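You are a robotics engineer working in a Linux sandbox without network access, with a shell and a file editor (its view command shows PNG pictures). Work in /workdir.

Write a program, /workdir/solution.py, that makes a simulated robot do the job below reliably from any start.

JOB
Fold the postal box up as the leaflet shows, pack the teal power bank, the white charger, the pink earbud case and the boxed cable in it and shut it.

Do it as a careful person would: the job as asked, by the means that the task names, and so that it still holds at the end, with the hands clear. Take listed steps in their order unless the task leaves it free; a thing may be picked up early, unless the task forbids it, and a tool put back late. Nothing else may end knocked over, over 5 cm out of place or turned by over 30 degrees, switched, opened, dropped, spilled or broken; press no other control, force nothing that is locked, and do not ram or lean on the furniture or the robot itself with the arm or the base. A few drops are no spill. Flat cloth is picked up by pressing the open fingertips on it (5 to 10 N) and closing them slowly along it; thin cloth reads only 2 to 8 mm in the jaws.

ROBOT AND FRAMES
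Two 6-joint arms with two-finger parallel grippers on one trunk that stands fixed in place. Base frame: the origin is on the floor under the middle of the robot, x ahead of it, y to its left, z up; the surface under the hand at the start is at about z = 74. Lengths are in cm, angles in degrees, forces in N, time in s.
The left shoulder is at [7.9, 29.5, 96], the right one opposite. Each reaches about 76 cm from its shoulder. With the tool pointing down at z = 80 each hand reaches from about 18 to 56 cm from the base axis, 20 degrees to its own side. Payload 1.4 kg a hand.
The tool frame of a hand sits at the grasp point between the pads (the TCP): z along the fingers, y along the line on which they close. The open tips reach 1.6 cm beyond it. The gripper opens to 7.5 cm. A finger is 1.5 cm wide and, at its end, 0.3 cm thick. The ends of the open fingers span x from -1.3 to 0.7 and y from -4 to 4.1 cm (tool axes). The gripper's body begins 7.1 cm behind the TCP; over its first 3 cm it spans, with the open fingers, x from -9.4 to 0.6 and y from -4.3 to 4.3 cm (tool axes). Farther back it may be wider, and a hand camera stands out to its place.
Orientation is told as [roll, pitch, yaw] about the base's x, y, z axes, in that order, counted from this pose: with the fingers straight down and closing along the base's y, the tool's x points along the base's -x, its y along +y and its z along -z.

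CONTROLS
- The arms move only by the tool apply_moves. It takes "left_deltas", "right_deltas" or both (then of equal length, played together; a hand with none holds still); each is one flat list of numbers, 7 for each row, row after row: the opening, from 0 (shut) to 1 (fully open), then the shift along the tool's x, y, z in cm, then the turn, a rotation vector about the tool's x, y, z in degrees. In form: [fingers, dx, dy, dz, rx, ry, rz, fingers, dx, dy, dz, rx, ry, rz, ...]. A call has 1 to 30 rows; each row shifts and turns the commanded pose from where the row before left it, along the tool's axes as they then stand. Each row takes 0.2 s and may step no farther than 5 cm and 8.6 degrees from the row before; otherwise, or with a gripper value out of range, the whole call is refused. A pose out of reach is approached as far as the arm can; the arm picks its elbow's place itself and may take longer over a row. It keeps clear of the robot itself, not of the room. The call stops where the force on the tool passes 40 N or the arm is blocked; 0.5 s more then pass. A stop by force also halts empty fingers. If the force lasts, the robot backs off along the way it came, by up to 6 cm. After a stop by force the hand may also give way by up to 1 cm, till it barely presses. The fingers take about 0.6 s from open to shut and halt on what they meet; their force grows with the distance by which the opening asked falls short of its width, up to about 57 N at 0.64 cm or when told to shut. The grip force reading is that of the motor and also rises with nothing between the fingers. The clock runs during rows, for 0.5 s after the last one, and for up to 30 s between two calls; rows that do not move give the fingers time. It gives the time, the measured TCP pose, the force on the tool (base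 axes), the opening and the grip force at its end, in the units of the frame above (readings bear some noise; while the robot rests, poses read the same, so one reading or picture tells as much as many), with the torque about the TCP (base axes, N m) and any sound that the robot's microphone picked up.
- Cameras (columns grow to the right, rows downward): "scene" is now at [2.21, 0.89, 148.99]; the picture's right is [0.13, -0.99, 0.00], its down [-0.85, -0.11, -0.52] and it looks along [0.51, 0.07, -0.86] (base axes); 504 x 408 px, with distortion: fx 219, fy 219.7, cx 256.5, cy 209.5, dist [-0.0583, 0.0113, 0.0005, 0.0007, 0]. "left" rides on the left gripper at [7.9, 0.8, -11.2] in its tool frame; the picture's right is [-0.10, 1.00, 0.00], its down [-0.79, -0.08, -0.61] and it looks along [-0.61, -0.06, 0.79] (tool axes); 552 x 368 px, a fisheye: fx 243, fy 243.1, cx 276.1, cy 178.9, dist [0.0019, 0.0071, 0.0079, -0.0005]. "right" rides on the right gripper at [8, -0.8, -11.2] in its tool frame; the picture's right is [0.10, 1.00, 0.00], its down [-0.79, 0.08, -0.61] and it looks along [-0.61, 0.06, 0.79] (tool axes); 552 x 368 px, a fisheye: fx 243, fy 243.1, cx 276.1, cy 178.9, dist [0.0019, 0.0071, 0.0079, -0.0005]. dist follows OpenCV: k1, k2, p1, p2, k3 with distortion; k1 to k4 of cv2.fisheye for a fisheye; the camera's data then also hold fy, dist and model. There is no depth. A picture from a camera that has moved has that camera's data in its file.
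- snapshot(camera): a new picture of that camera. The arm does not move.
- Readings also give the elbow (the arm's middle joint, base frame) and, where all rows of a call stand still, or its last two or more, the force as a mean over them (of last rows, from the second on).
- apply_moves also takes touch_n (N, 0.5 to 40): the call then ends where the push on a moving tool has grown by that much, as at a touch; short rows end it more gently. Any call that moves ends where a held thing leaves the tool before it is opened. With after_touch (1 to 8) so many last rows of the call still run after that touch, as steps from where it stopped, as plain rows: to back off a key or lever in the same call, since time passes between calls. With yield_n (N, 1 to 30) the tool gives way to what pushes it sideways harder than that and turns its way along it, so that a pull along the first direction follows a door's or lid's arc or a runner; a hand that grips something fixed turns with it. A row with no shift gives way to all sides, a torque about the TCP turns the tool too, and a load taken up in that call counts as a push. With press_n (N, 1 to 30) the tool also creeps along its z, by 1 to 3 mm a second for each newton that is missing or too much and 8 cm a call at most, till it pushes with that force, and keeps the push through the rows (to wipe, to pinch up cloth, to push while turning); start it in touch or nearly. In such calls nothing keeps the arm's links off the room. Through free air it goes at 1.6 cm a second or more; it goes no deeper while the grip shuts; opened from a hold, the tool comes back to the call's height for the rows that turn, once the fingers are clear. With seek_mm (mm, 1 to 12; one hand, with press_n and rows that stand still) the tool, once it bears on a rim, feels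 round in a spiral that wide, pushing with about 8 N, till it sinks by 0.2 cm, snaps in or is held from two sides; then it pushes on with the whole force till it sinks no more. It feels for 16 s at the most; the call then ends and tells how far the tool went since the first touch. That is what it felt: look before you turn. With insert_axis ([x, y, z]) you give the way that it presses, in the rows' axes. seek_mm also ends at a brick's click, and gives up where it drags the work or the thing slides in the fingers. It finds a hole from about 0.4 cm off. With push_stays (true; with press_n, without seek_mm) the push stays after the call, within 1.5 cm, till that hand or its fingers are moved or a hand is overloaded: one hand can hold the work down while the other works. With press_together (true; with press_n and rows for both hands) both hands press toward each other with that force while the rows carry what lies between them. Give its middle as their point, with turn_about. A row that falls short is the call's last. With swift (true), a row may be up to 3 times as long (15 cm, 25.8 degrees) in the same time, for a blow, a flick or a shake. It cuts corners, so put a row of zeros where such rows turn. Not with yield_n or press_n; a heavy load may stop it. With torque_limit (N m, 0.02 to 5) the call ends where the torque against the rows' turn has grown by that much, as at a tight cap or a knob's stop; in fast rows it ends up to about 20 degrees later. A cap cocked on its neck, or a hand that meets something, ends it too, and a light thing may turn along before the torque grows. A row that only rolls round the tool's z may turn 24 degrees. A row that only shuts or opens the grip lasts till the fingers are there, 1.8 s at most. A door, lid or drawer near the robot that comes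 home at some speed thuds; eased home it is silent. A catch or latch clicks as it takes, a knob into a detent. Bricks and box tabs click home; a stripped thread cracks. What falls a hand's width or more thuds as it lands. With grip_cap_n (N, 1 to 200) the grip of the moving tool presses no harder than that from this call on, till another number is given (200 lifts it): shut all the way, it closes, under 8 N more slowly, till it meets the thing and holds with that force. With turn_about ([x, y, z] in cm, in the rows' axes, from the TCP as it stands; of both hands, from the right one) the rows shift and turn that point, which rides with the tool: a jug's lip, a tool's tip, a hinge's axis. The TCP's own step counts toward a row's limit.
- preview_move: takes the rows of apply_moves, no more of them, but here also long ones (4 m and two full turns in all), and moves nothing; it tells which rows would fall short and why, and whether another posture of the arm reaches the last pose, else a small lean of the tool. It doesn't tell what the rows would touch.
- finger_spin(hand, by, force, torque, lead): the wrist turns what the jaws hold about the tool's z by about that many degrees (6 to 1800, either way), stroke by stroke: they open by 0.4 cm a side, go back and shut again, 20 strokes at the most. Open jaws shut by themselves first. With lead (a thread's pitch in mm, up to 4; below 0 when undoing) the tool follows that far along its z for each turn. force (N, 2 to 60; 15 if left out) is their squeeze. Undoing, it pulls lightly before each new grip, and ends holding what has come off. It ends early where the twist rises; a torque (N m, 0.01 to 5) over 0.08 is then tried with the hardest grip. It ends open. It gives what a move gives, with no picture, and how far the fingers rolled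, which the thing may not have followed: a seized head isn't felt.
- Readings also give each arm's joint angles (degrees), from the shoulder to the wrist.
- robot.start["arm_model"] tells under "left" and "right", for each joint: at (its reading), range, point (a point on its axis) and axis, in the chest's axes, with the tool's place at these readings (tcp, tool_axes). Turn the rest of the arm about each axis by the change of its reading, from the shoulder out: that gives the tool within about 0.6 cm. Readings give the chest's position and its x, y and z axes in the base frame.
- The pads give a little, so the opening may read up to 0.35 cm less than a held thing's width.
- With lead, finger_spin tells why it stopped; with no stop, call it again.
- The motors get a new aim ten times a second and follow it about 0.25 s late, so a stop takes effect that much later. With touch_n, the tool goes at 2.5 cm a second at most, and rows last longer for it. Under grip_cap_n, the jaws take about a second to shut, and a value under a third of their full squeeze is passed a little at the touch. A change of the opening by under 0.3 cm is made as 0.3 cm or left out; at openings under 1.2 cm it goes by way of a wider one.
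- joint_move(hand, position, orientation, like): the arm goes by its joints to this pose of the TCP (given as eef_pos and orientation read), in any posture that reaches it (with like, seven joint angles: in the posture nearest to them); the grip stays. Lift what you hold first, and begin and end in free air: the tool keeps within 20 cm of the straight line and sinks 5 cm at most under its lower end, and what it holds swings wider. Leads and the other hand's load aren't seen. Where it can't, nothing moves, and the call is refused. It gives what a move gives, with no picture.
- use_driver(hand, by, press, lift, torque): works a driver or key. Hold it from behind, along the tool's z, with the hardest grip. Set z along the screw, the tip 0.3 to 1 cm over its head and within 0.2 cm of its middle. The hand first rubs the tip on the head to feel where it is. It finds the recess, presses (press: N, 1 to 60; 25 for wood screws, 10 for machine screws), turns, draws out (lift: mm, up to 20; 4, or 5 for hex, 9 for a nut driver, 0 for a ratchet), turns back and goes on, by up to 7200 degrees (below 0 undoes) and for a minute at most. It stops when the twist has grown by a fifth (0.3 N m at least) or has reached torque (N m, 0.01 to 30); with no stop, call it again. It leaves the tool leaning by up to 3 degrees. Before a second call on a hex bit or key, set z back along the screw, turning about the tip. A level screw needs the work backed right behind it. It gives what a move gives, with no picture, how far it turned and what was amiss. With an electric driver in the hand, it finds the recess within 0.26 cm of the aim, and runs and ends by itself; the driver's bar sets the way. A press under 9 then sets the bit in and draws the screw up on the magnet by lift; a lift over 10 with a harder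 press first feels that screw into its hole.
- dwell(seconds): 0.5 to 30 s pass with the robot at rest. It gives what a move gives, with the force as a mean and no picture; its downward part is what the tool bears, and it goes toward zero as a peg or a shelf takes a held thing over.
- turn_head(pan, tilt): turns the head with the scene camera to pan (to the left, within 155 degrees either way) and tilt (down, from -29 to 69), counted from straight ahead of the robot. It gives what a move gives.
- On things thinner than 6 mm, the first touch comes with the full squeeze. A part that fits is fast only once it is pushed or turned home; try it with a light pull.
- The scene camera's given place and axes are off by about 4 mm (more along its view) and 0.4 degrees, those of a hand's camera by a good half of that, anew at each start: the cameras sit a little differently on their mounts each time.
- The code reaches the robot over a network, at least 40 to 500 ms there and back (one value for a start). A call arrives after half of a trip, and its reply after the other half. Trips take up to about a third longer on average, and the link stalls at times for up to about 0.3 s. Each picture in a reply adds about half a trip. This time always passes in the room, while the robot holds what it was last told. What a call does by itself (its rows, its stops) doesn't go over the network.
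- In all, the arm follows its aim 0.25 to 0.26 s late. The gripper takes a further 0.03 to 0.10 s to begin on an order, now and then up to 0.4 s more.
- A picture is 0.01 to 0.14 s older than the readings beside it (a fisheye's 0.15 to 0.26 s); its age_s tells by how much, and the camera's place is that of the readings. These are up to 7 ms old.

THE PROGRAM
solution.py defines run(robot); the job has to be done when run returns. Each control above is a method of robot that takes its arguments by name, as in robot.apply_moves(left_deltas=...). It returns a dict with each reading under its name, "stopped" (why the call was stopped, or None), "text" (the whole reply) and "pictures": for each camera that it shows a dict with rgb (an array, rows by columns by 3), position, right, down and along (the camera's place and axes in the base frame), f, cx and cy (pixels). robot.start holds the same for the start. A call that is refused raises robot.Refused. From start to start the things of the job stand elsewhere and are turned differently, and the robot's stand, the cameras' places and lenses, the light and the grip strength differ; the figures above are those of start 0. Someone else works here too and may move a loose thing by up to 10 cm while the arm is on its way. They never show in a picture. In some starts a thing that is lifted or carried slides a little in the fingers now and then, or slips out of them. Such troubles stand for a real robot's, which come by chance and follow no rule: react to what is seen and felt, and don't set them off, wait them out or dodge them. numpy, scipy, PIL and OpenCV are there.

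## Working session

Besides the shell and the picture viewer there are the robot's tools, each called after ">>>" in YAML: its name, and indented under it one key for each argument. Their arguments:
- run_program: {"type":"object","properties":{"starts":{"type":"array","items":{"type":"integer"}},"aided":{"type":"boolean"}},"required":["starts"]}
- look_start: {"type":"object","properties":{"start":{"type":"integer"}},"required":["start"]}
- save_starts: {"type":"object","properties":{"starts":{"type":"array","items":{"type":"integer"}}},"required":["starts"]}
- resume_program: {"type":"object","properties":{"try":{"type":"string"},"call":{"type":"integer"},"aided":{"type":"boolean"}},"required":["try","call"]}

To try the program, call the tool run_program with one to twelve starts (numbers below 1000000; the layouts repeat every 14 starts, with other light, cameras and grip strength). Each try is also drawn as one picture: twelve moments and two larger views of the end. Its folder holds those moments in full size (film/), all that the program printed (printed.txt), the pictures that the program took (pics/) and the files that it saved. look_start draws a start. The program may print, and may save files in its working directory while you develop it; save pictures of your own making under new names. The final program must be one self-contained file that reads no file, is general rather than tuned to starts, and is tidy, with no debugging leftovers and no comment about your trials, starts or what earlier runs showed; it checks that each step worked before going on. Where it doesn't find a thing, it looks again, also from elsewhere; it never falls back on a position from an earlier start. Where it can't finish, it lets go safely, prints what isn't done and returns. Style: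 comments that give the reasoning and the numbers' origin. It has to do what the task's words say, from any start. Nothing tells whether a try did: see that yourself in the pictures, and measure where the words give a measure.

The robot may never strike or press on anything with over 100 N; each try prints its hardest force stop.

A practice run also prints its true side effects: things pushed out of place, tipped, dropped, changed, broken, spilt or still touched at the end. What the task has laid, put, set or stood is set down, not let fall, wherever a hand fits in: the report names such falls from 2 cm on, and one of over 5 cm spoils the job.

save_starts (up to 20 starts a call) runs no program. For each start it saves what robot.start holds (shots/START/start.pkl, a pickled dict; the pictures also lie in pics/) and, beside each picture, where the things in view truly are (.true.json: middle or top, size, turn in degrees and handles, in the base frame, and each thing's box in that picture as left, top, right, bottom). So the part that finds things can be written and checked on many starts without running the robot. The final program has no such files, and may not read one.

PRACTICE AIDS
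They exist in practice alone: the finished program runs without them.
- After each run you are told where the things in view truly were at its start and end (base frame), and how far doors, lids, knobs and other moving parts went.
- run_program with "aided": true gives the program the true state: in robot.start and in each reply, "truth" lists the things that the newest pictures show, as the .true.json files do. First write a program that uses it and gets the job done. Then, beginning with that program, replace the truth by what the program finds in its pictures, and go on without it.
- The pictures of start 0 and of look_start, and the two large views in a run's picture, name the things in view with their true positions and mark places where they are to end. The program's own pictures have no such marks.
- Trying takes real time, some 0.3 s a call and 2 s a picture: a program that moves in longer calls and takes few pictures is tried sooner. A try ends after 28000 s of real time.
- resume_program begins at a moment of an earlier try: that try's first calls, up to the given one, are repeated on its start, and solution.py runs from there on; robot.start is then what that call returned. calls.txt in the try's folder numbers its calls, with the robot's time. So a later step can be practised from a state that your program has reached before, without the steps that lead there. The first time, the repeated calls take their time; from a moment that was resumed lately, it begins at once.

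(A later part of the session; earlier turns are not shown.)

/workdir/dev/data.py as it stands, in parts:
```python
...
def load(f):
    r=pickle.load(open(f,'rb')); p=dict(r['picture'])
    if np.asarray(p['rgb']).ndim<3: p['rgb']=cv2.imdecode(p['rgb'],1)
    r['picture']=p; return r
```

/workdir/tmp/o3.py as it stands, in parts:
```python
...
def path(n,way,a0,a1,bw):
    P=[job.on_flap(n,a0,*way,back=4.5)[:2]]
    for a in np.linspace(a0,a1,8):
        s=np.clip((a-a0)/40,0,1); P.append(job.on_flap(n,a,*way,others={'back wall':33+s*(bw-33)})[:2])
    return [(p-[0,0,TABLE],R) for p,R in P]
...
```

```bash
cd /workdir; for s in 54 55 56 57 58 59 60 61 62 63 64 65; do echo "$s: "; cat runs/114_start$s/printed.txt | tr '\n' ' ' | cut -c1-900; echo; done; cat src/d_crease.py | sed -n 1,60p
```

```text
54: 
 [ns@7] 9/11 24/27 38/39 72/74 78/79  [fs@168] 6/5 10/8 14/12 STOP bear  1 (right hand): force 40 N  16/12 31/26 39/34 79/77  [bring@387] p  [fe@406] 68/68,89 85/84,67  [bring@423]  [front@433] STOP seat_tabs w 2 (left hand): force 40 N  clicks 0 51/52,31,71  [bring@493] p  [front@512] clicks 0 53/52,38,70  [bring@555]  [front@565] clicks 0 51/52,31,71 Setback: the front wall does not lock  [bring@618] p  [front@637] clicks 0 53/52,38,70  [bring@680]  [front@690] STOP seat_tabs w 6 (left hand): force 40 N  STOP seat_tabs  18 (left hand): force 44 N  STOP seat_tabs  17 (left hand): force 43 N  clicks 0 52/52,28,73  [bring@733] p  [front@752] STOP seat_tabs w 2 (left hand): force 40 N  clicks 0 51/52,30,73 Setback: the front wall does not lock  [bring@806] p p  [front@834] clicks 0 50/52,13,73  [bring@850]  [front@860] clicks 0 50/52,13,73  [bring@876] p p p  [front@913] clicks 0 51/52,13,

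55: 
 [ns@7] 6/9 11/13 26/28 39/39 71/72 77/78  [fs@176] 11/11 26/24 38/39 72/72 77/78  [bring@316]  [fe@326] 62/61,86 66/66,86 70/60,71  [bring@348]  [front@358] clicks 2 92/90,82,98  [fbe@407] 49/51 88/89  [nbe@445] 51/51 89/90  [back@481] 38,4/36,6  [fw@499] 89/87  [nw@514] 89/88  [tuck@530] 52/51  [stock@548] boxe in  [stock@570] pink in  [stock@593] whit in  [stock@616] teal in  [stock@639]  [shut@642] ajar 4/87,89,90 ajar 0/88,95,88? END 722 90,88,95,88?,88,88? The box is folded, packed and shut. 

56: 
 [ns@7] 4/6 5/7 6/8 6/9 9/11 20/22 36/37 72/72 79/79  [fs@247] 1/0 4/3 18/14 17/17 26/24 39/36 71/71 76/76  [bring@491] p  [fe@510] 63/62,87 76/67,67  [bring@526]  [front@536] clicks 2 92/90,80,99  [fbe@578] 50/52 90/91  [nbe@614] 51/51 91/91  [back@649] 39,8/38,8  [fw@667] 92/89  [nw@682] 93/90  [tuck@699] 52/51  [stock@717] boxe in  [stock@738] pink in  [stock@759] whit in  [stock@784] teal hook  [stock@798] teal in  [stock@820]  [shut@823] ajar 7/87,86,91 ajar -0/88,95,85 END 899 90,88,95,85,90,89? The box is folded, packed and shut. 

57: 
 [ns@7] 7/9 8/10 9/10 22/24 39/38 69/70 78/79 80/80  [fs@230] 9/8 14/14 27/27 38/38 71/70 75/74  [bring@414] p  [fe@433] 63/64,86 73/60,66  [bring@451]  [front@461] clicks 2 92/90,80,99  [fbe@508] 50/51 86/88  [nbe@544] 52/51 91/90  [back@580] 36,6/35,6  [fw@598] 90/89  [nw@613] 95/90  [tuck@630] 53/51  [stock@649] boxe in  [stock@671] pink in  [stock@693] whit in  [stock@719] teal in  [stock@743]  [shut@746] ajar 40/80,60,53 ajar 4/87,90,89 ajar 1/88,95,89? END 883 90,88,95,89?,89,89? The box is folded, packed and shut. 

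58: 
 [ns@7] 3/4 9/12 25/28 38/40 71/72 77/78  [fs@181] 5/4 15/15 28/26 44/40 73/71 78/77  [bring@348] p  [fe@367] 64/64,87 63/63,70  [bring@384]  [front@394] clicks 2 92/90,81,98  [fbe@429] 50/52 88/91  [nbe@463] 50/51 90/90  [back@498] 39,7/38,7  [fw@516] 87/86  [nw@532] 92/90  [tuck@548] 50/49  [stock@567] teal in  [stock@591] whit in  [stock@614] pink in  [stock@636] boxe hook  [stock@650] boxe hook  [stock@665] boxe hook  [stock@677] boxe hook  [stock@694] boxe hook  [stock@710] boxe in  [stock@733]  [shut@736] ajar 6/87,88,90 ajar -0/88,95,86? END 821 90,88,95,86?,90,87? The box is folded, packed and shut. 

59: 
 [ns@7] 10/11 18/18 19/20 38/38 70/72 76/78  [fs@203] 13/12 31/27 39/36 71/70 78/77  [bring@346] p  [fe@365] 58/58,86 67/68,86 73/61,70  [bring@388]  [front@398] clicks 2 92/90,81,98  [fbe@445] 49/51 88/90  [nbe@482] 51/51 88/89  [back@518] 37,7/37,7  [fw@536] 88/87  [nw@551] 90/88  [tuck@567] 51/50  [stock@587] teal in  [stock@609] whit in  [stock@633] pink hook  [stock@646] pink in  [stock@668] boxe hook  [stock@682] boxe in  [stock@704]  [shut@709] ajar 2/87,91,88 ajar 0/88,95,88? END 789 90,88,95,88?,88,87? The box is folded, packed and shut. 

60: 
 [ns@7] 6/9 8/10 8/10 12/12 36/36 72/75 75/78  [fs@228] 3/3 4/4 21/17 39/34 71/72 77/78  [bring@380] p  [fe@399] 64/63,84 65/65,71  [bring@416]  [front@426] clicks 2 92/90,81,98  [fbe@472] 50/52 87/89  [nbe@508] 50/52 89/89  [back@544] 38,7/39,6  [fw@562] 91/89  [nw@578] 89/88  [tuck@594] 54/52  [stock@614] boxe in  [stock@636] pink in  [stock@659] whit in  [stock@682] teal hook  [stock@694] teal in  [stock@716]  [shut@719] ajar 1/87,94,86 ajar -2/88,95,85 END 806 90,88,95,85,88,88? The box is folded, packed and shut. 

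61: 
 [ns@7] 6/9 8/10 7/10 8/11 7/10 8/11 9/12 23/27 39/39 74/73 73/73  [fs@280] 7/7 27/21 40/35 68/70 76/75 76/76  [bring@447] p  [fe@466] 61/61,86 64/64,86 61/59,70 76/66,68  [bring@497]  [front@507] clicks 2 92/90,80,99  [fbe@543] 50/51 87/88  [nbe@580] 51/51 88/89  [back@617] 37,7/37,7  [fw@635] 88/86  [nw@651] 93/89  [tuck@667] 48/49  [stock@687] boxe in  [stock@708] pink in  [stock@731] whit in  [stock@753] teal hook  [stock@769] teal in  [stock@803]  [shut@806] ajar 5/87,88,90 ajar -1/88,95,89? END 887 90,88,95,89?,89,87? The box is folded, packed and shut. 

62: 
 [ns@7] 8/8 9/9 35/32 67/68 70/76 74/78  [fs@191] 4/3 9/7 10/8 11/11 14/13 20/18 34/33 73/72 77/76  [bring@488] p  [fe@507] 54/54,85 61/61,85 69/70,85 67/60,70  [bring@538]  [front@548] STOP move pose is now the measured one clicks 2 92/90,80,99  [fbe@595] 49/51 88/89  [nbe@633] 50/52 89/90  [back@669] 40,8/40,8  [fw@687] 90/90  [nw@703] 84/86 91/92  [tuck@733] 54/54  [stock@752] teal STOP travel pose is now the measured one in  [stock@771] teal in  [stock@798] whit hook  [stock@817] whit in  [stock@848] pink hook  [stock@864] solution.py:581: RuntimeWarning: Mean of empty slice.   quality = min(plan[inside].mean() / max(shown[inside].mean(), 0.85), 0.15 - plan[beside].mean() / max(shown[beside].mean(), 0.7)) 
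numpy/_core/_methods.py:144: RuntimeWarning: invalid value encountered in divide   ret

63: 
 [ns@7] 2/4 4/7 14/15 24/26 40/41 76/74 77/76  [fs@197] 14/13 26/24 37/37 71/72 77/77  [bring@343] p  [fe@362] 61/62,85 67/66,85 62/61,70  [bring@386]  [front@396] clicks 2 92/90,81,98  [fbe@430] 49/51 87/88  [nbe@465] 53/51 90/90  [back@500] 34,6/35,5  [fw@518] 92/90  [nw@533] 91/90  [tuck@549] 55/51  [stock@568] teal in  [stock@590] whit STOP shift pose is now the measured one  [stock@606] whit in  [stock@631] pink in  [stock@653] boxe in  [stock@676]  [shut@681] ajar 14/86,80,88 <v85 0.71 2.6> ajar 1/86,80,88 END 770 89,86,80,88,89,90? The box is folded, packed and shut. 

64: 
 [ns@7] 8/10 15/17 15/17 35/36 71/70 78/78  [fs@193] 13/8 23/21 41/38 71/72 78/78  [bring@338] p  [fe@357] 63/63,85 63/56,73  [bring@374]  [front@384] clicks 2 92/90,79,100  [fbe@426] 51/52 87/90  [nbe@463] 52/51 87/88  [back@498] 38,8/39,7  [fw@516] 90/89  [nw@531] 93/88  [tuck@547] STOP carry  11 (left hand): force 46 N  <v50 0.38 6.6> <v51 0.40 6.0> Setback: the box does not look as it should  [fw@570]  [nw@570]  [tuck@570] <v54 0.87 4.3> STOP take_front w 4 (left hand): force 47 N  STOP take_front w 3 (left hand): force 58 N  Setback: the left hand has missed the front wall  [fw@590]  [nw@590]  [tuck@590] <v57 0.87 2.2> Setback: the left hand has missed the front wall END 598 90,32,5,-5,88,89 

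65: 
 [ns@7] 9/10 11/12 37/35 71/74 76/79  [fs@178] 6/7 9/8 13/11 28/27 39/38 71/72 STOP bear  1 (right hand): force 40 N  70/72 75/77 76/78  [bring@415] p  [fe@434] 59/59,84 66/66,84 62/62,71 79/68,70  [bring@466]  [front@476] clicks 2 92/90,80,99  [fbe@519] 50/51 89/90  [nbe@555] 49/52 88/90  [back@589] 37,7/37,6  [fw@607] 87/86  [nw@622] 88/87  [tuck@638] 51/51  [stock@657] boxe in  [stock@681] pink  [stock@697] pink in  [stock@723] whit  [stock@742] whit in  [stock@768] teal hook  [stock@793] teal in  [stock@829]  [shut@844] ajar 3/87,90,89 ajar 0/88,93,87 END 921 90,88,93,87,88,88 The box is folded, packed and shut. 


# ---------------------------------------------------------------- creasing
# Card springs back by about half, so a flap that has to stand upright is first folded nearly
# flat. One hand does that: its inner finger holds the card down behind the crease, its outer
# finger takes the flap's edge, and the hand rolls inward while the jaws close.

NOTCH = 0.31            # the smallest change of the opening that the gripper makes


def springs_back_to(peak):
    """Where a crease comes to rest after a bend to `peak` degrees (measured on this card)."""
    return max(0., 0.64 * (peak - 17))


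def straddle(out, side, roll, lean=0.):
    """Tool axes with the jaws across a crease whose flap points along `out`: rolled inward
    about the crease by `roll`, leaning along it by `lean`; `side` picks the outer finger."""
    y = side * out
    return turn(np.cross(out, Z) * roll) @ turn(out * lean) @ np.c_[np.cross(Z, y), y, -Z]


def corner(radius, angle, inset, roll):
    """A point of the flap's outer face from the inner fingertip: along the jaws, and up the fingers."""
    x = radius * cos(angle) + CARD / 2 * sin(angle) + inset
    z = radius * sin(angle) - CARD / 2 * (1 + cos(angle))
    return x * cos(roll) + z * sin(roll), z * cos(roll) - x * sin(roll)


class Foothold:
    """A hand whose inner fingertip is pressed on one spot of the card and stays there, while
    the hand rolls, spins and closes about it."""

    def __init__(self, arms, hand, blank, spot, out, side, opening, roll=0., lean=0.):
        self.arms, self.hand, self.blank, self.side = arms, hand, blank, side
        self.spot, self.out, self.opening, self.roll, self.lean = np.array([*spot[:2], CARD]), out, opening, roll, lean
        self.depth, self.push, self.borne = 0., 0., 1.      # borne: the inner finger's share of the push

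    def pose(self, lift=0., push=0.):
        R = self.blank.axes() @ straddle(self.out, self.side, self.roll, self.lean)
        # a rolled finger stands on its back edge, 0.3 cm behind the pad
        heel = self.blank.world(self.spot - 0.28 * self.out + lift * Z)
        p = heel - R @ [0, -self.side * (self.opening / 2 + 0.28), TIP] + 0.75 * abs(sin(self.lean)) * Z
        load = heel + R[:, 1] * self.side * self.opening * (1 - self.borne)
        return (*pushing(self.hand, p, R, load, -Z * push), self.opening)

    def felt(self):
        return self.arms.get(self.hand, 'ft_force')[2]

    def bear(self, push):
        """Go to the present pose, pushing down with `push`. Gives the squeeze."""
        # the arm yields upward by 1 cm for about 45 N
        self.depth += np.clip((self.push - self.felt()) / 45, -0.3, 0.3) if self.push else 0.
        self.push = push
        stopped = self.arms.move({self.hand: [self.pose(-self.depth, push)]})
        note(self)  #D
        if stopped:
            raise Trouble('the hand was stopped')
        return self.squeeze()

    def squeeze(self):
```

```bash
cd /workdir; sed -n 109,236p runs/114_start62/detail.txt | grep -vE "item .*NO|^   item" | cut -c1-200; ls runs/114_start62/ runs/114_start63 runs/114_start64 | tr '\n' ' ' | cut -c1-2500; cat src/c_move.py
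```

```text
== tuck call 733
tuck 0 to 100 (1, 70) 4
  v63 r c738 0.78 at 40.6,-8.7,2 t1 err[ 0.  -0.3  0.6] [ 3.3 -3.3  1.1] [-0.1 -0.  -0.1] back wall 36/24 lid 3/8
  closed 0.2
  v64 r c748 0.76 at 41.5,-8.4,1 t2 err[ 1.2 -0.2  0.5] [0.9 1.1 0.8] [-0.1 -0.1 -0.2] back wall 33/25 tuck 54/54
== stock call 752
  v65 l c755 0.93 at 39.4,-6.4,0 err[-0.5 -0.  -0.5] [2.6 4.6 1. ] [ 0.   1.8 -0.9]
   STOP travel<stow<pack stopped in row 5 (left hand): the held thing left the tool; the commanded pose is now the measured one
== stock call 771
  v69 l c776 0.93 at 39.4,-6.5,1 err[-0.5 -0.1 -0.5] [2.4 4.7 1. ] [ 0.   1.8 -1. ]
  v74 l c792 0.78 at 39.5,-6.5,1 err[-0.4 -0.1 -0.3] [2.5 4.5 1. ] [ 0.   1.8 -1.3]
== stock call 798
  v75 l c801 0.92 at 39.3,-6.6,0 err[-0.6 -0.2 -0.6] [2.4 4.6 1.1] [ 0.   1.8 -1. ]
== stock call 817
  v81 l c820 0.92 at 39.5,-6.6,1 err[-0.4 -0.2 -0.4] [2.3 4.6 1. ] [ 0.   1.8 -1. ]
  v88 l c843 0.82 at 39.4,-6.6,1 err[-0.5 -0.2 -0.2] [3.1 4.6 1. ] [ 0.   1.8 -1.3]
== stock call 848
  v89 l c851 0.91 at 39.5,-6.5,1 err[-0.4 -0.1 -0.3] [2.2 4.6 1. ] [ 0.   1.8 -1. ]
== stock call 864
  v94 l c867 0.93 at 39.4,-6.6,1 err[-0.5 -0.2 -0.4] [2.3 4.7 1.1] [ 0.   1.8 -1. ]
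  v99 l c884 0.90 at 39.5,-6.4,1 err[-0.4 -0.  -0.3] [2.3 4.3 1. ] [ 0.   1.8 -1.1]
== stock call 889
  v100 l c892 0.92 at 39.4,-6.4,0 err[-0.5 -0.1 -0.8] [2.3 4.5 1.1] [ 0.   1.8 -0.9]
== stock call 906
  v105 l c909 0.91 at 39.4,-6.4,0 err[-0.5 -0.1 -0.9] [2.2 4.5 1.1] [ 0.   1.8 -1. ]
== stock call 918
  v110 l c921 0.83 at 40.6,-6.9,8 err[-0.6 -0.1 -1.7] [2.6 4.4 0.3] [-0.   1.8 -1. ]
  v115 l c939 0.83 at 40.8,-6.0,9 err[-0.4  0.8 -0.7] [-0.4  5.5  0.6] [ 0.   1.8 -0.8]
== stock call 946
  v116 l c949 0.89 at 39.4,-6.0,1 err[-0.5  0.3 -1.7] [3.4 4.6 0.7] [ 0.   1.8 -1. ]
== stock call 958
  v120 l c961 0.90 at 39.5,-6.0,2 err[-0.4  0.3 -1.4] [3.3 4.7 1. ] [ 0.   1.8 -1. ]
  v124 l c975 0.82 at 39.5,-5.9,2 err[-0.4  0.4 -0.8] [2.6 5.  0.9] [ 0.   1.8 -1.1]
== stock call 980
  v125 l c983 0.90 at 39.5,-5.8,2 err[-0.5  0.4 -1.3] [3.6 4.4 1.2] [ 0.   1.8 -1.1]
== shut call 983
runs/114_start62/: calls.txt detail.txt film film.png i066.pkl i067.pkl i068.pkl i070.pkl i071.pkl i072.pkl i073.pkl i076.pkl i077.pkl i078.pkl i079.pkl i080.pkl i082.pkl i083.pkl i084.pkl i085.pkl i086.pkl i087.pkl i090.pkl i091.pkl i092.pkl i093.pkl i095.pkl i096.pkl i097.pkl i098.pkl i101.pkl i102.pkl i103.pkl i104.pkl i106.pkl i107.pkl i108.pkl i109.pkl i111.pkl i112.pkl i113.pkl i114.pkl i117.pkl i118.pkl i119.pkl i121.pkl i122.pkl i123.pkl i126.pkl pics printed.txt solution.py states.txt v001.jpg v001.pkl v002.jpg v002.pkl v003.jpg v003.pkl v004.jpg v004.pkl v005.jpg v005.pkl v006.jpg v006.pkl v007.jpg v007.pkl v008.jpg v008.pkl v009.jpg v009.pkl v010.jpg v010.pkl v011.jpg v011.pkl v012.jpg v012.pkl v013.jpg v013.pkl v014.jpg v014.pkl v015.jpg v015.pkl v016.jpg v016.pkl v017.jpg v017.pkl v018.jpg v018.pkl v019.jpg v019.pkl v020.jpg v020.pkl v021.jpg v021.pkl v022.jpg v022.pkl v023.jpg v023.pkl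 v024.jpg v024.pkl v025.jpg v025.pkl v026.jpg v026.pkl v027.jpg v027.pkl v028.jpg v028.pkl v029.jpg v029.pkl v030.jpg v030.pkl v031.jpg v031.pkl v032.jpg v032.pkl v033.jpg v033.pkl v034.jpg v034.pkl v035.jpg v035.pkl v036.jpg v036.pkl v037.jpg v037.pkl v038.jpg v038.pkl v039.jpg v039.pkl v040.jpg v040.pkl v041.jpg v041.pkl v042.jpg v042.pkl v043.jpg v043.pkl v044.jpg v044.pkl v045.jpg v045.pkl v046.jpg v046.pkl v047.jpg v047.pkl v048.jpg v048.pkl v049.jpg v049.pkl v050.jpg v050.pkl v051.jpg v051.pkl v052.jpg v052.pkl v053.jpg v053.pkl v054.jpg v054.pkl v055.jpg v055.pkl v056.jpg v056.pkl v057.jpg v057.pkl v058.jpg v058.pkl v059.jpg v059.pkl v060.jpg v060.pkl v061.jpg v061.pkl v062.jpg v062.pkl v063.jpg v063.pkl v064.jpg v064.pkl v065.jpg v065.pkl v069.jpg v069.pkl v074.jpg v074.pkl v075.jpg v075.pkl v081.jpg v081.pkl v088.jpg v088.pkl v089.jpg v089.pkl v094.jpg v094.pkl v099.jpg v099.pkl v100.jpg v100.pkl v105.jpg v105.pkl v110.jpg v110.pkl v115.jpg v115.pkl v116.jpg v116.pkl v120.jpg v120.pkl v124.jpg v124.pkl v125.jpg v125.pkl v127.jpg v127.pkl v128.jpg v128.pkl v129.jpg v129.pkl v130.jpg v130.pkl v131.jpg v131.pkl v132.jpg v132.pkl v133.jpg v133.pkl v134.jpg v134.pkl v135.jpg v135.pkl v136.jpg v136.pkl v137.jpg v137.pkl v138.jpg v138.pkl v139.jpg v139.pkl v140.jpg v140.pkl v141.jpg v141.pkl v142.jpg v142.pkl v143.jpg v143.pkl v144.jpg v144.pkl v145.jpg v145.pkl  runs/114_start63: calls.txt detail.txt film film.png i056.pkl i057.pkl i058.pkl i061.pkl i062.pkl i063.pkl i065.pkl i066.pkl i067.pkl i070.pkl i071.pkl i072.pkl i075.pkl i076.pkl i077.pkl i080.pkl pic

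# ---------------------------------------------------------------- the arms

class Trouble(Exception):
    """A step that could not be done."""


class Arms:
    """Moves the hands to true poses. The readings come from the motors and are some degrees
    off, so each hand carries a correction that its camera keeps up to date."""

    def __init__(self, robot):
        self.robot, self.reply = robot, dict(robot.start)
        self.aimed = {hand: self.read(hand) for hand in SHOULDER}
        self.opening = {hand: min(self.get(hand, 'gripper_width'), SPAN) for hand in SHOULDER}
        self.skew = {hand: np.zeros(3) for hand in SHOULDER}     # in the arm's upright plane
        self.slip = {hand: np.zeros(3) for hand in SHOULDER}
        self.mounts, self.lessons = ({hand: [] for hand in SHOULDER} for _ in range(2))
        self.tints = {camera: [] for camera in ('scene', *SHOULDER)}
        self.clicks, self.adrift = 0, set()
        for hand in SHOULDER:       # from high up the hands' cameras see both table and card
            if hand in self.reply.get('pictures', {}):  #D
                View(self.reply['pictures'][hand], self.tints[hand], tool=self.read(hand))  #U

    def get(self, hand, reading):
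        return np.array(self.reply[f'{hand}_{reading}'], float)

    def read(self, hand):
        angles = self.get(hand, 'orientation')
        return self.get(hand, 'eef_pos'), Rotation.from_euler('xyz', angles, degrees=True).as_matrix() @ DOWN

    @staticmethod
    def plane(hand, p, R):
        w = wrist(hand, p, R)
        return turn(Z * np.degrees(np.arctan2(w[1], w[0])))

    def true(self, hand, pose=None):
        p, R = pose or self.read(hand)
        return p + self.slip[hand], turn(self.plane(hand, p, R) @ self.skew[hand]) @ R

    def goal(self, hand):
        """The true pose that the hand was last sent to."""
        return self.true(hand, self.aimed[hand])

    def asked(self, hand, p, R):
        """What the motors must read for the hand to be truly at a pose."""
        return p - self.slip[hand], turn(-self.plane(hand, p, R) @ self.skew[hand]) @ R

    def ease(self, hand, p, R, *_):
        return ease(hand, *self.asked(hand, p, R))

    def room(self, hand, p, R, *_):
        """Like `ease`, with each cm from the robot's other parts counting as 4 degrees."""
        other, pose = ('left' if hand == 'right' else 'right'), self.asked(hand, p, R)
        return min(ease(hand, *pose), 4 * gap(balls(hand, *pose), balls(other, *self.aimed[other])))

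    def tip(self, hand):
        p, R = self.true(hand)
        return p + TIP * R[:, 2]

    def limbs(self, hand):
        """Points along an arm, from its shoulder to its fingers."""
        points = joints(hand, *self.read(hand))[2][0]
        return [*np.linspace(points[1], points[2], 5), *np.linspace(points[2], points[3], 5), *balls(hand, *self.read(hand))]

    def view(self, camera):
        self.reply.update(self.robot.dwell(seconds=0.5))    # the picture is older than its pose
        picture = self.robot.snapshot(camera=camera)['pictures'][camera]
        limbs = [point for hand in SHOULDER if hand != camera for point in self.limbs(hand)]
        if camera == 'scene':
            return View(picture, self.tints[camera], limbs)
        tool, mounts = self.read(camera), self.mounts[camera]
        view = View(picture, self.tints[camera], limbs, tool, self.get(camera, 'gripper_width'),
                    self.plane(camera, *tool) @ self.skew[camera], self.slip[camera])
        mount = view.find_mount() if view.opening > SPAN - 0.2 else None
        if mount is not None:
            mounts.append(mount)
        if mounts:
            view.mount = np.median(mounts, axis=0)
        return view

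    def learn(self, hand, view):
        self.skew[hand], self.slip[hand] = self.plane(hand, *view.tool).T @ view.skew, view.slip.copy()
        self.lessons[hand].append((self.skew[hand], self.slip[hand]))

    def recall(self, hand):
        """Go back to the hand's usual correction, so that errors don't pile up from look to look."""
        if self.lessons[hand]:
            self.skew[hand], self.slip[hand] = np.median(self.lessons[hand], axis=0)

    def move(self, paths, step=4.5, angle=8.3, still=0, holding=False, **options):
        """Play lists of (position, axes, opening) waypoints, one list a hand. Gives None,
        or why the move ended early. Unless the hand is `holding` something, the robot's
        notice that a thing has left the jaws is no reason to end: flaps do that."""
        rows, legs_of_rows = {hand: [] for hand in paths}, []
        for k in range(max(map(len, paths.values()))):
            legs, count = {}, 1
            for hand, path in paths.items():
                p, R, opening = path[min(k, len(path) - 1)]
                # the gripper ignores or rounds up changes under 0.3 cm
                if opening is not None and (abs(opening - self.opening[hand]) > 0.305 or opening == 0):
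                    self.opening[hand] = float(np.clip(opening, 0, SPAN))
                p, R = self.asked(hand, p, R)
                # stretched right out, the elbow could flip over
                p = p - max(0., 0.3 - joints(hand, p, R)[1]) * unit(wrist(hand, p, R))
                legs[hand] = p - self.aimed[hand][0], turn_of(self.aimed[hand][1].T @ R)
                count = max(count, int(np.ceil(np.linalg.norm(legs[hand][0]) / step - 1e-6)),
                            int(np.ceil(np.linalg.norm(legs[hand][1]) / angle - 1e-6)))
            legs_of_rows += [k] * count
            for hand, (shift, spin) in legs.items():
                for _ in range(count):
                    p, R = self.aimed[hand]
                    rows[hand].append([self.opening[hand] / SPAN, *(R.T @ shift / count), *(spin / count)])
                    self.aimed[hand] = p + shift / count, R @ turn(spin / count)
        for hand in paths:
            rows[hand] += [[self.opening[hand] / SPAN, 0, 0, 0, 0, 0, 0]] * still
        for first in range(0, len(rows[hand]), 30):
            deltas = {hand + '_deltas': [float(x) for row in rows[hand][first:first + 30] for x in row] for hand in rows}
            self.reply.update(self.robot.apply_moves(**deltas, **options))
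            self.clicks += sum(line.count('click') for line in self.reply['text'].split('\n') if 'heard' in line)
            short = [line for line in self.reply['text'].split('\n') if 'out of reach' in line]
            why = self.reply['stopped'] or (short[0] if short else None)
            if why:
                # the robot now counts its rows from where the hands have got to
                for hand in paths:
                    self.aimed[hand] = self.read(hand)
                self.adrift.update(paths)
                if 'left the tool' in why and not holding:
                    row = re.search(r'row (\d+)', why)
                    k = legs_of_rows[min(first + int(row[1]) - 1, len(legs_of_rows) - 1) if row else -1]
                    return self.move({hand: path[min(k, len(path) - 1):] for hand, path in paths.items()},
                                     step, angle, still, True, **options)
                stopnote(why)  #D
                return why
        return None

    def settle(self, hand, p, R, opening, lag=0., **options):
        """Go to a pose in free air, asking for as much more as the soft joints fall short by.
        Gives that extra, which also suits poses near by."""
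        for _ in range(3):
            stopped = self.move({hand: [(p + lag, R, opening)]}, step=1.5, **options)
            miss = p - self.true(hand)[0]
            if stopped or np.linalg.norm(miss) < 0.2:
                break
            lag = lag + 0.8 * np.clip(miss, -1, 1)
        return lag

    def shift(self, hand, by, opening=None, **options):
        p, R = self.goal(hand)
        return self.move({hand: [(p + by, R, opening)]}, **options)

    def raised(self, hand, p, R, clear):
        """The pose lifted till both fingertips are `clear` cm over the table; where the arm
        can't do that, the hand tilts its wrist toward the shoulder."""
        tip = p + TIP * R[:, 2]
        for tilt in range(0, 61, 4):
            S = turn(-tilt * self.plane(hand, p, R)[:, 1]) @ R
            q = tip - TIP * S[:, 2] + max(0., TABLE + clear + SPAN / 2 * abs(S[2, 1]) - tip[2]) * Z
            if self.ease(hand, q, S) > 7:
                return q, S
        return q + TIP * (S[:, 2] - R[:, 2]), R

    def route(self, hand, p, R, opening, clear):
        """Waypoints to a pose that keep the fingertips `clear` cm over the table on the way."""
        ends = [self.raised(hand, *pose, clear) for pose in (self.goal(hand), (p, R))]
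        rolls = [joints(hand, *pose)[0][5] for pose in ends]
        if abs(rolls[0] - rolls[1]) > 100:
            # the shortest turn might run into the last joint's stop
            middle = (ends[0][0] + ends[1][0]) / 2
            spin = np.mean(rolls) * (-1 if hand == 'right' else 1)
            ends.insert(1, self.raised(hand, middle, self.plane(hand, middle, DOWN) @ turn(Z * spin) @ DOWN, clear))
        path = [(*ends[0], None)]
        for (p0, R0), (p1, R1) in zip(ends, ends[1:]):
            path += [(*self.raised(hand, (p0 + p1) / 2, R0 @ turn(turn_of(R0.T @ R1) / 2), clear), opening), (p1, R1, opening)]
        return path + [(p, R, opening)]

    def travel(self, hand, p, R, opening, clear=9., **options):
        # After a stop under load the robot's aim differs from the reading by up to 1 cm.
        # A joint move, in free air, names the aim outright.
        if hand in self.adrift and (not self.move({hand: [(*self.raised(hand, *self.goal(hand), clear), None)]})
                                    or self.get(hand, 'joint angles')[3] < 14):
            self.adrift.discard(hand)
            position, axes = self.aimed[hand] = self.read(hand)
            like = self.get(hand, 'joint angles')
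            like[3] = max(like[3], 40)      # with the elbow bent the usual way
            try:
                self.reply.update(self.robot.joint_move(
                    hand=hand, position=position.tolist(), like=like.tolist(),
                    orientation=Rotation.from_matrix(axes @ DOWN).as_euler('xyz', degrees=True).tolist()))
            except self.robot.Refused:
                pass
        return self.move({hand: self.route(hand, p, R, opening, clear)}, **options)
```

View /workdir/runs/114_start62/film.png

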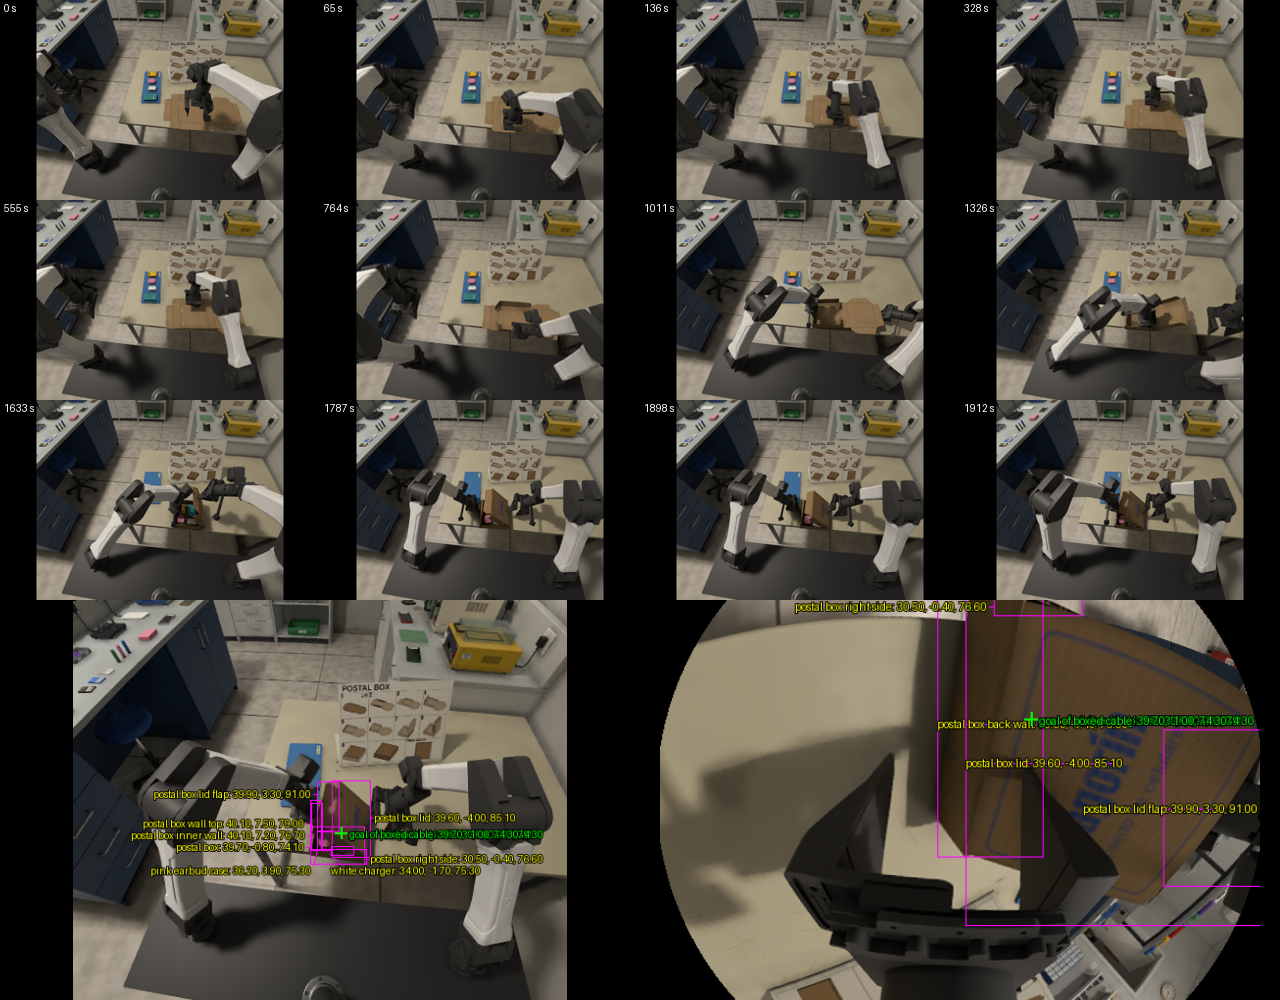

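View /workdir/runs/114_start64/film.png

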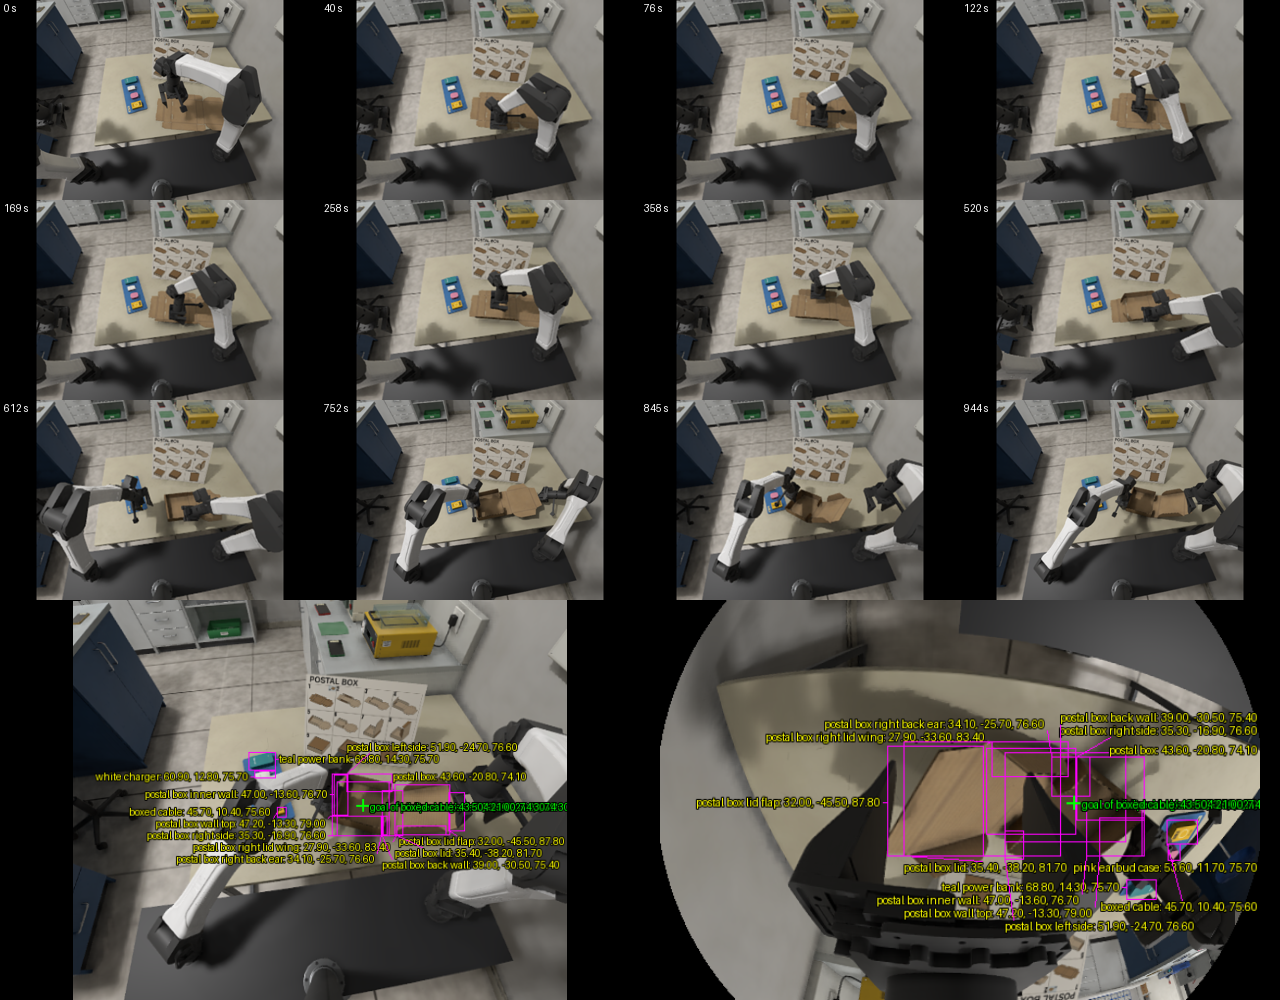

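```bash
cd /workdir; cat > tmp/w1.py <<'P'
import pickle,sys,glob
sys.path.insert(0,'/workdir')
d=pickle.load(open('runs/114_start62/v065.pkl','rb'))
print(type(d), d.keys() if hasattr(d,'keys') else len(d))
P
python tmp/w1.py; head -5 runs/114_start62/states.txt | cut -c1-300; wc -l runs/114_start62/states.txt; sed -n 1,157p src/y_dev.py | cut -c1-200; sed -n '545,580p' runs/114_start64/calls.txt | cut -c1-260
```

```text
<class 'dict'> dict_keys(['picture', 'cam', 'call', 'who', 'tool', 'opening', 'skew', 'slip', 'mount', 'limbs', 'blank', 'guess', 'doubt', 'start', 'share', 'truth', 'box'])
{"calls": 7, "taken": null, "grip": null, "held": null, "edge": 32.25, "tray": [[48.400001525878906, 21.100000381469727], [48.5, 20.700000762939453], [48.5, 20.200000762939453], [48.599998474121094, 19.700000762939453], [48.599998474121094, 19.299999237060547], [48.599998474121094, 18.79999923706054
{"calls": 191, "taken": null, "grip": null, "held": null, "edge": 32.25, "tray": [[48.400001525878906, 21.100000381469727], [48.5, 20.700000762939453], [48.5, 20.200000762939453], [48.599998474121094, 19.700000762939453], [48.599998474121094, 19.299999237060547], [48.599998474121094, 18.799999237060
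{"calls": 488, "taken": null, "grip": null, "held": null, "edge": 32.25, "tray": [[48.400001525878906, 21.100000381469727], [48.5, 20.700000762939453], [48.5, 20.200000762939453], [48.599998474121094, 19.700000762939453], [48.599998474121094, 19.299999237060547], [48.599998474121094, 18.799999237060
{"calls": 507, "taken": null, "grip": null, "held": null, "edge": 32.25, "tray": [[48.400001525878906, 21.100000381469727], [48.5, 20.700000762939453], [48.5, 20.200000762939453], [48.599998474121094, 19.700000762939453], [48.599998474121094, 19.299999237060547], [48.599998474121094, 18.799999237060
{"calls": 538, "taken": null, "grip": null, "held": null, "edge": 32.25, "tray": [[48.400001525878906, 21.100000381469727], [48.5, 20.700000762939453], [48.5, 20.200000762939453], [48.599998474121094, 19.700000762939453], [48.599998474121094, 19.299999237060547], [48.599998474121094, 18.799999237060
28 runs/114_start62/states.txt

np.set_printoptions(suppress=True, linewidth=200)
TRUTH = {}; DEV = {'n': 0, 'draw': True, 'quiet': False}
CALL = 0; LAST = [None]; ITEMLOG = []
def log(*a):
    a = [x.round(1) if isinstance(x, np.ndarray) else x for x in a]
    if DEV.get('loud', True): print(*a)
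    with open('detail.txt', 'a') as f: print(*a, file=f)
def quietly(*a):
    with open('detail.txt', 'a') as f: print(*a, file=f)
def brief(*a):
    if not DEV.get('loud', True): print(*a, end=' ', flush=True)
def stage(job, name):
    savestate(job)
    log(f'== {name} call {job.robot.calls}'); brief(f"\n[{''.join(w[0] for w in name.split()) if ' ' in name else name}@{job.robot.calls}]")
def tname(n):
    return {'tuck': 'lid flap', 'floor': ''}.get(n, n.replace('near', 'right').replace('far', 'left').replace('wing', 'lid wing'))
def tell(*names):
    return ','.join(f"{TRUTH[tname(n)]['now']:.0f}" + '?' * (TRUTH[tname(n)]['call'] < DEV['spy'].calls - 3) if tname(n) in TRUTH else '?' for n in names)
def tall(tag=''):
    b = TRUTH.get('postal box')
    log('  ', tag, b and (b['centre'], round(b['yaw'] % 360 - 180), b['tilt']), {n: round(TRUTH[tname(n)]['now']) for n in PANELS if tname(n) in TRUTH and abs(TRUTH[tname(n)]['now']) > 1})
class Spy:
    def __init__(s, r): s.r = r; s.start = r.start; s.Refused = r.Refused; s.calls = 0; s.take(r.start); DEV['spy'] = s
    def take(s, rd):
        tr = rd.get('truth') or []
        new = {t['name'].replace('postal box ', ''): t for t in (tr['things'] if isinstance(tr, dict) else tr)}
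        for t in new.values(): t['call'] = getattr(s, 'calls', 0)
        TRUTH.update(new)
        if 'lid' in new and 'back wall' not in new and 'postal box' in TRUTH:
            b = TRUTH['postal box']; B = true_blank(); q = (np.array(new['lid']['centre']) - b['centre']) @ B.R; l = new['lid']['now']
            TRUTH['back wall'] = dict(now=np.degrees(np.arctan2(q[2], BACK - q[1]) - np.arctan2(8.15 * sin(l), 4.81 + 8.15 * cos(l))), call=new['lid']['call'])
        for l in rd.get('text', '').split('\n'):
            if 'sound' in l or 'click' in l or 'thud' in l: log('   HEARD', l[:100])
        return rd
    def __getattr__(s, k):
        def f(**kw):
            s.calls += 1
            if s.calls > DEV.get('maxcalls', 9999): brief('MAXCALLS'); raise SystemExit
            return s.take(getattr(s.r, k)(**kw))
        return f
def drawn(view, blank):
    im = view.rgb[:, :, ::-1].astype(np.uint8).copy()
    m = Marks(view, blank); miss, sure = m.match(3)
    for q, d, f, o in zip(m.uv, miss, sure, m.outer):
        cv2.circle(im, (int(round(q[0])), int(round(q[1]))), 1, (255, 0, 255) if np.isnan(f) else ((0, 255, 0) if o else (255, 255, 0)) if f > 0.4 and abs(d) < 2 else (0, 0, 255), -1)
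    return im
def seen(cam, view, fit, guess, doubt):
    import pickle
    DEV['n'] += 1; b = TRUTH.get('postal box'); blank = fit.blank; now = DEV['spy'].calls
    fresh = {n: TRUTH[tname(n)]['now'] for n in PANELS if tname(n) in TRUTH and TRUTH[tname(n)]['call'] >= now - 1}
    err = (np.array([blank.x, blank.y, blank.yaw]) - [(t := true_blank()).x, t.y, t.yaw]).round(1) if b and b['call'] >= now - 1 else np.zeros(3)
    off = [f'{n} {blank.bent[n]:.0f}/{fresh[n]:.0f}' for n in fresh if abs(blank.bent[n] - fresh[n]) > 5 or doubt.get(n, 0) > 7]
    log(f"  v{DEV['n']} {cam[0]} c{now} {fit.share:.2f} at {blank.x:.1f},{blank.y:.1f},{blank.yaw:.0f}" + (f' t{blank.tilt:.0f}' if blank.tilt else '') + f" err{err}", *([view.skew.round(1), view.slip
    if fit.share < 0.62 or abs(err[:2]).max() > 2: brief(f"<v{DEV['n']} {fit.share:.2f} {abs(err[:2]).max():.1f}>")
    if DEV['draw']:
        cv2.imwrite(f"v{DEV['n']:03d}.jpg", drawn(view, blank))
        as_dict = lambda B: dict(x=B.x, y=B.y, yaw=B.yaw, bent=dict(B.bent), tilt=B.tilt)
        pickle.dump(dict(picture=small(view.picture), cam=cam, call=now, who=callers(), tool=view.tool, opening=view.opening, skew=view.skew, slip=view.slip, mount=view.mount, limbs=view.limbs,
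                         blank=as_dict(blank), guess=as_dict(guess), doubt=doubt, start=fit.start, share=fit.share, truth=fresh, box=b), open(f"v{DEV['n']:03d}.pkl", 'wb'))
def itemnote(job, name, place, view):
    import pickle
    t = TRUTH.get(name)
    if place is not None and ITEMLOG == ['old']: return
    (log if place else quietly)('   item', name[:5], ITEMLOG, *([place[0].round(1), round(place[1])] if place else ['NO']), *([t['centre'], round(t['yaw'] + 90), t['tilt'] or ''] if t else []))
    ITEMLOG[:] = ['old']
    if DEV.get('lastview') is not view:
        DEV['lastview'] = view; DEV['n'] += 1
        pickle.dump(dict(picture=small(view.picture), tool=view.tool, opening=view.opening, skew=view.skew, slip=view.slip, mount=view.mount, limbs=view.limbs, tag=name, truth=dict(TRUTH)), open(f"i{D
MOMENTS = []
def devsteps(robot, job, steps):
    global CALL, STATES
    DEV.update(OPTIONS)
    if MOMENTS:
        _, CALL, first, state = min(MOMENTS, key=lambda m: abs(m[0] - robot.start['clock'])); STATES = [state]
        if first: DEV['first'] = first
    names = [f.__name__ for f, _ in steps]
    if CALL: DEV['skip survey'] = not DEV.get('survey'); DEV['maxcalls'] += CALL
    job = resumed(robot, call=CALL) if CALL else Job(Spy(robot))
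    keep = names[names.index(DEV.get('first', names[0])):names.index(DEV.get('last', names[-1])) + 1]
    return job, [(getattr(job, n), u) for n, (_, u) in zip(names, steps) if n in keep]
def setback(job, trouble):
    log('SETBACK', trouble, job.robot.calls); DEV['setbacks'] = DEV.get('setbacks', 0) + 1
    if DEV['setbacks'] > DEV.get('maxsetbacks', 1): finale(job); raise SystemExit
def finale(job):
    job.robot.snapshot(camera='scene')
    if TRUTH: print('END', job.robot.calls, tell('front wall', 'back wall', 'lid', 'tuck', 'near wing', 'far wing'))
def from_truth(job):
    for c in ('scene', 'left', 'right'): job.robot.snapshot(camera=c)
    b = TRUTH['postal box']
    job.blank = true_blank(); job.blank.bent = ({n: TRUTH[tname(n)]['now'] if tname(n) in TRUTH else 0. for n in PANELS})

NOTE = []
def note(foot):
    a, h = foot.arms, foot.hand
    if DEV.get('steps'): a.robot.snapshot(camera=h)
    NOTE.append(f"r{foot.roll:.0f}:{tell(*DEV['flap'].split(',')) if DEV.get('steps') else ''} S{foot.squeeze():.0f} w{a.get(h, 'gripper_width'):.1f}" + (f" N{foot.felt():.0f}" if abs(foot.felt() - fo
def peek(job):
    job.robot.snapshot(camera='right'); job.robot.snapshot(camera='scene')
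def cheat(job):
    job.robot.snapshot(camera='right'); job.robot.snapshot(camera='scene')
    for n in PANELS:
        if tname(n) in TRUTH: job.blank.bent[n] = TRUTH[tname(n)]['now']

def stopnote(t):
    import inspect
    if 'as much as' in t: return log('   touch')
    who = '<'.join(f.function for f in inspect.stack()[2:5])
    t = t.replace('out of reach, approached as far as the arm can', 'OOR').replace('(1 is at the shoulder)', '').replace('the force on the tool passed its limit at', 'force').split('(the readings')[0]
    log('   STOP', who + ' ' + t[:110]); brief('STOP', who.split('<')[0], t.split('the arm ')[-1].replace('would meet the ', '')[:22] if 'OOR' in t else t[-28:]); DEV['stops'] = DEV.get('stops', 0) + 
    if DEV['stops'] > DEV.get('maxstops', 2): log(*NOTE); raise SystemExit

def resumed(robot, run=None, call=None):
    job = Job(Spy(robot)); from_truth(job); DEV.update(quiet=True)
    job.robot.calls += call
    d = [d for d in STATES if d['calls'] <= call][-1]
    job.edge, job.tray = d['edge'], np.array(d['tray']); a = job.arms
    if len(job.tray) < 10:
        corners = np.array([[32.8, 17.8], [63.3, 8.3], [67.5, 21.6], [37, 31.2]]); job.tray = np.linspace(corners, np.roll(corners, -1, axis=0), 30, axis=1).reshape(-1, 2)
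    for h in SHOULDER: a.skew[h], a.slip[h], a.mounts[h] = np.array(d['skew'][h]), np.array(d['slip'][h]), [np.array(m) for m in d['mount'][h]]
    job.blank.bent = {**d['bent']}
    if DEV.get('cheat', True): cheat(job)
    for h in SHOULDER: a.lessons[h] = [(a.skew[h], a.slip[h])] if a.skew[h].any() else []
    if d.get('taken'):
        job.taken, job.grip, job.held = tuple(d['taken']), tuple(np.array(g) for g in d['grip']), Blank(*d['held'][:3], None, d['held'][3]); a.opening['left'] = 0.
    return job
def savestate(job):
    import json; a = job.arms
    if job.edge is None: return
    with open('states.txt', 'a') as f: print(json.dumps(dict(calls=job.robot.calls, taken=job.taken, grip=job.held and [g.round(4).tolist() for g in job.grip], held=job.held and [float(v) for v in (jo
        skew={h: a.skew[h].round(2).tolist() for h in SHOULDER}, slip={h: a.slip[h].round(2).tolist() for h in SHOULDER}, mount={h: [np.median(a.mounts[h], axis=0).round(2).tolist()] if a.mounts[h] el
def state(job, tag=''):
    if not DEV.get('states'): return
    job.robot.snapshot(camera='left'); job.robot.snapshot(camera='right'); a = job.arms
    p, R = a.true('left'); t = job.blank.local(p + R @ [0, -a.get('left', 'gripper_width') / 2, TIP]) - [0, 8.64, 0]
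    log(tag, tell('front wall', 'wall top', 'inner wall'), tabat(), '|', tell('near side', 'far side'), '|', tell('near front ear', 'far front ear'), t[1:].round(1), a.get('left', 'ft_force').round(),
    DEV['box'] = str(TRUTH['postal box']['centre'][:2]), TRUTH['postal box']['tilt']

def lidstate(job, tag=''):
    if not DEV.get('lids'): return
    for c in ('scene', 'left', 'right'): job.robot.snapshot(camera=c)
    b = TRUTH['postal box']; a = job.arms
    log(tag, tell('back wall', 'lid', 'tuck'), '|', tell('near wing', 'far wing'), '|', tell('near back ear', 'far back ear'), a.get('right', 'ft_force').round(), a.get('left', 'ft_force').round(), b[
def small(p):
    return {**p, 'rgb': cv2.imencode('.png', np.asarray(p['rgb'], np.uint8))[1]}
def callers():
    import inspect
    return [f.function for f in inspect.stack()[2:7]]

def tabat():
    f, a, b = (TRUTH[n]['now'] for n in ('front wall', 'wall top', 'inner wall'))
    return f"tab {4.8 * cos(f) + .68 * cos(f + a) + 4.83 * cos(f + a + b):.2f}" if a + b > 150 else ''

def true_blank(B=None):
    b = TRUTH['postal box']; yaw = b['yaw'] % 360 - 180; tilt = float(b['tilt']) if b['tilt'] > 2.5 else 0.
    c = np.array(b['centre']) - Blank(0, 0, yaw, None, tilt).world([0, 0, CARD / 2])
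    return Blank(c[0], c[1], yaw, B and B.bent, tilt)
545 838.9 s apply_moves
546 840.2 s dwell
547 840.5 s snapshot
548 845.0 s apply_moves
549 847.9 s apply_moves
550 850.8 s apply_moves
551 852.1 s dwell
552 852.4 s snapshot
553 855.1 s apply_moves
554 856.4 s dwell
555 856.7 s snapshot
556 859.5 s apply_moves
557 862.3 s apply_moves
558 863.9 s apply_moves
559 865.3 s apply_moves
560 866.5 s apply_moves
561 867.5 s apply_moves
562 868.5 s joint_move
563 872.5 s apply_moves
564 874.1 s apply_moves
565 875.7 s apply_moves
566 877.0 s dwell
567 877.3 s snapshot
568 885.5 s apply_moves
569 886.8 s dwell
570 887.1 s snapshot
571 890.5 s apply_moves
572 894.5 s apply_moves
573 895.7 s dwell
574 896.0 s snapshot
575 899.3 s apply_moves
576 901.8 s apply_moves
577 903.2 s apply_moves
578 904.6 s apply_moves
579 906.2 s apply_moves
580 907.8 s apply_moves
```

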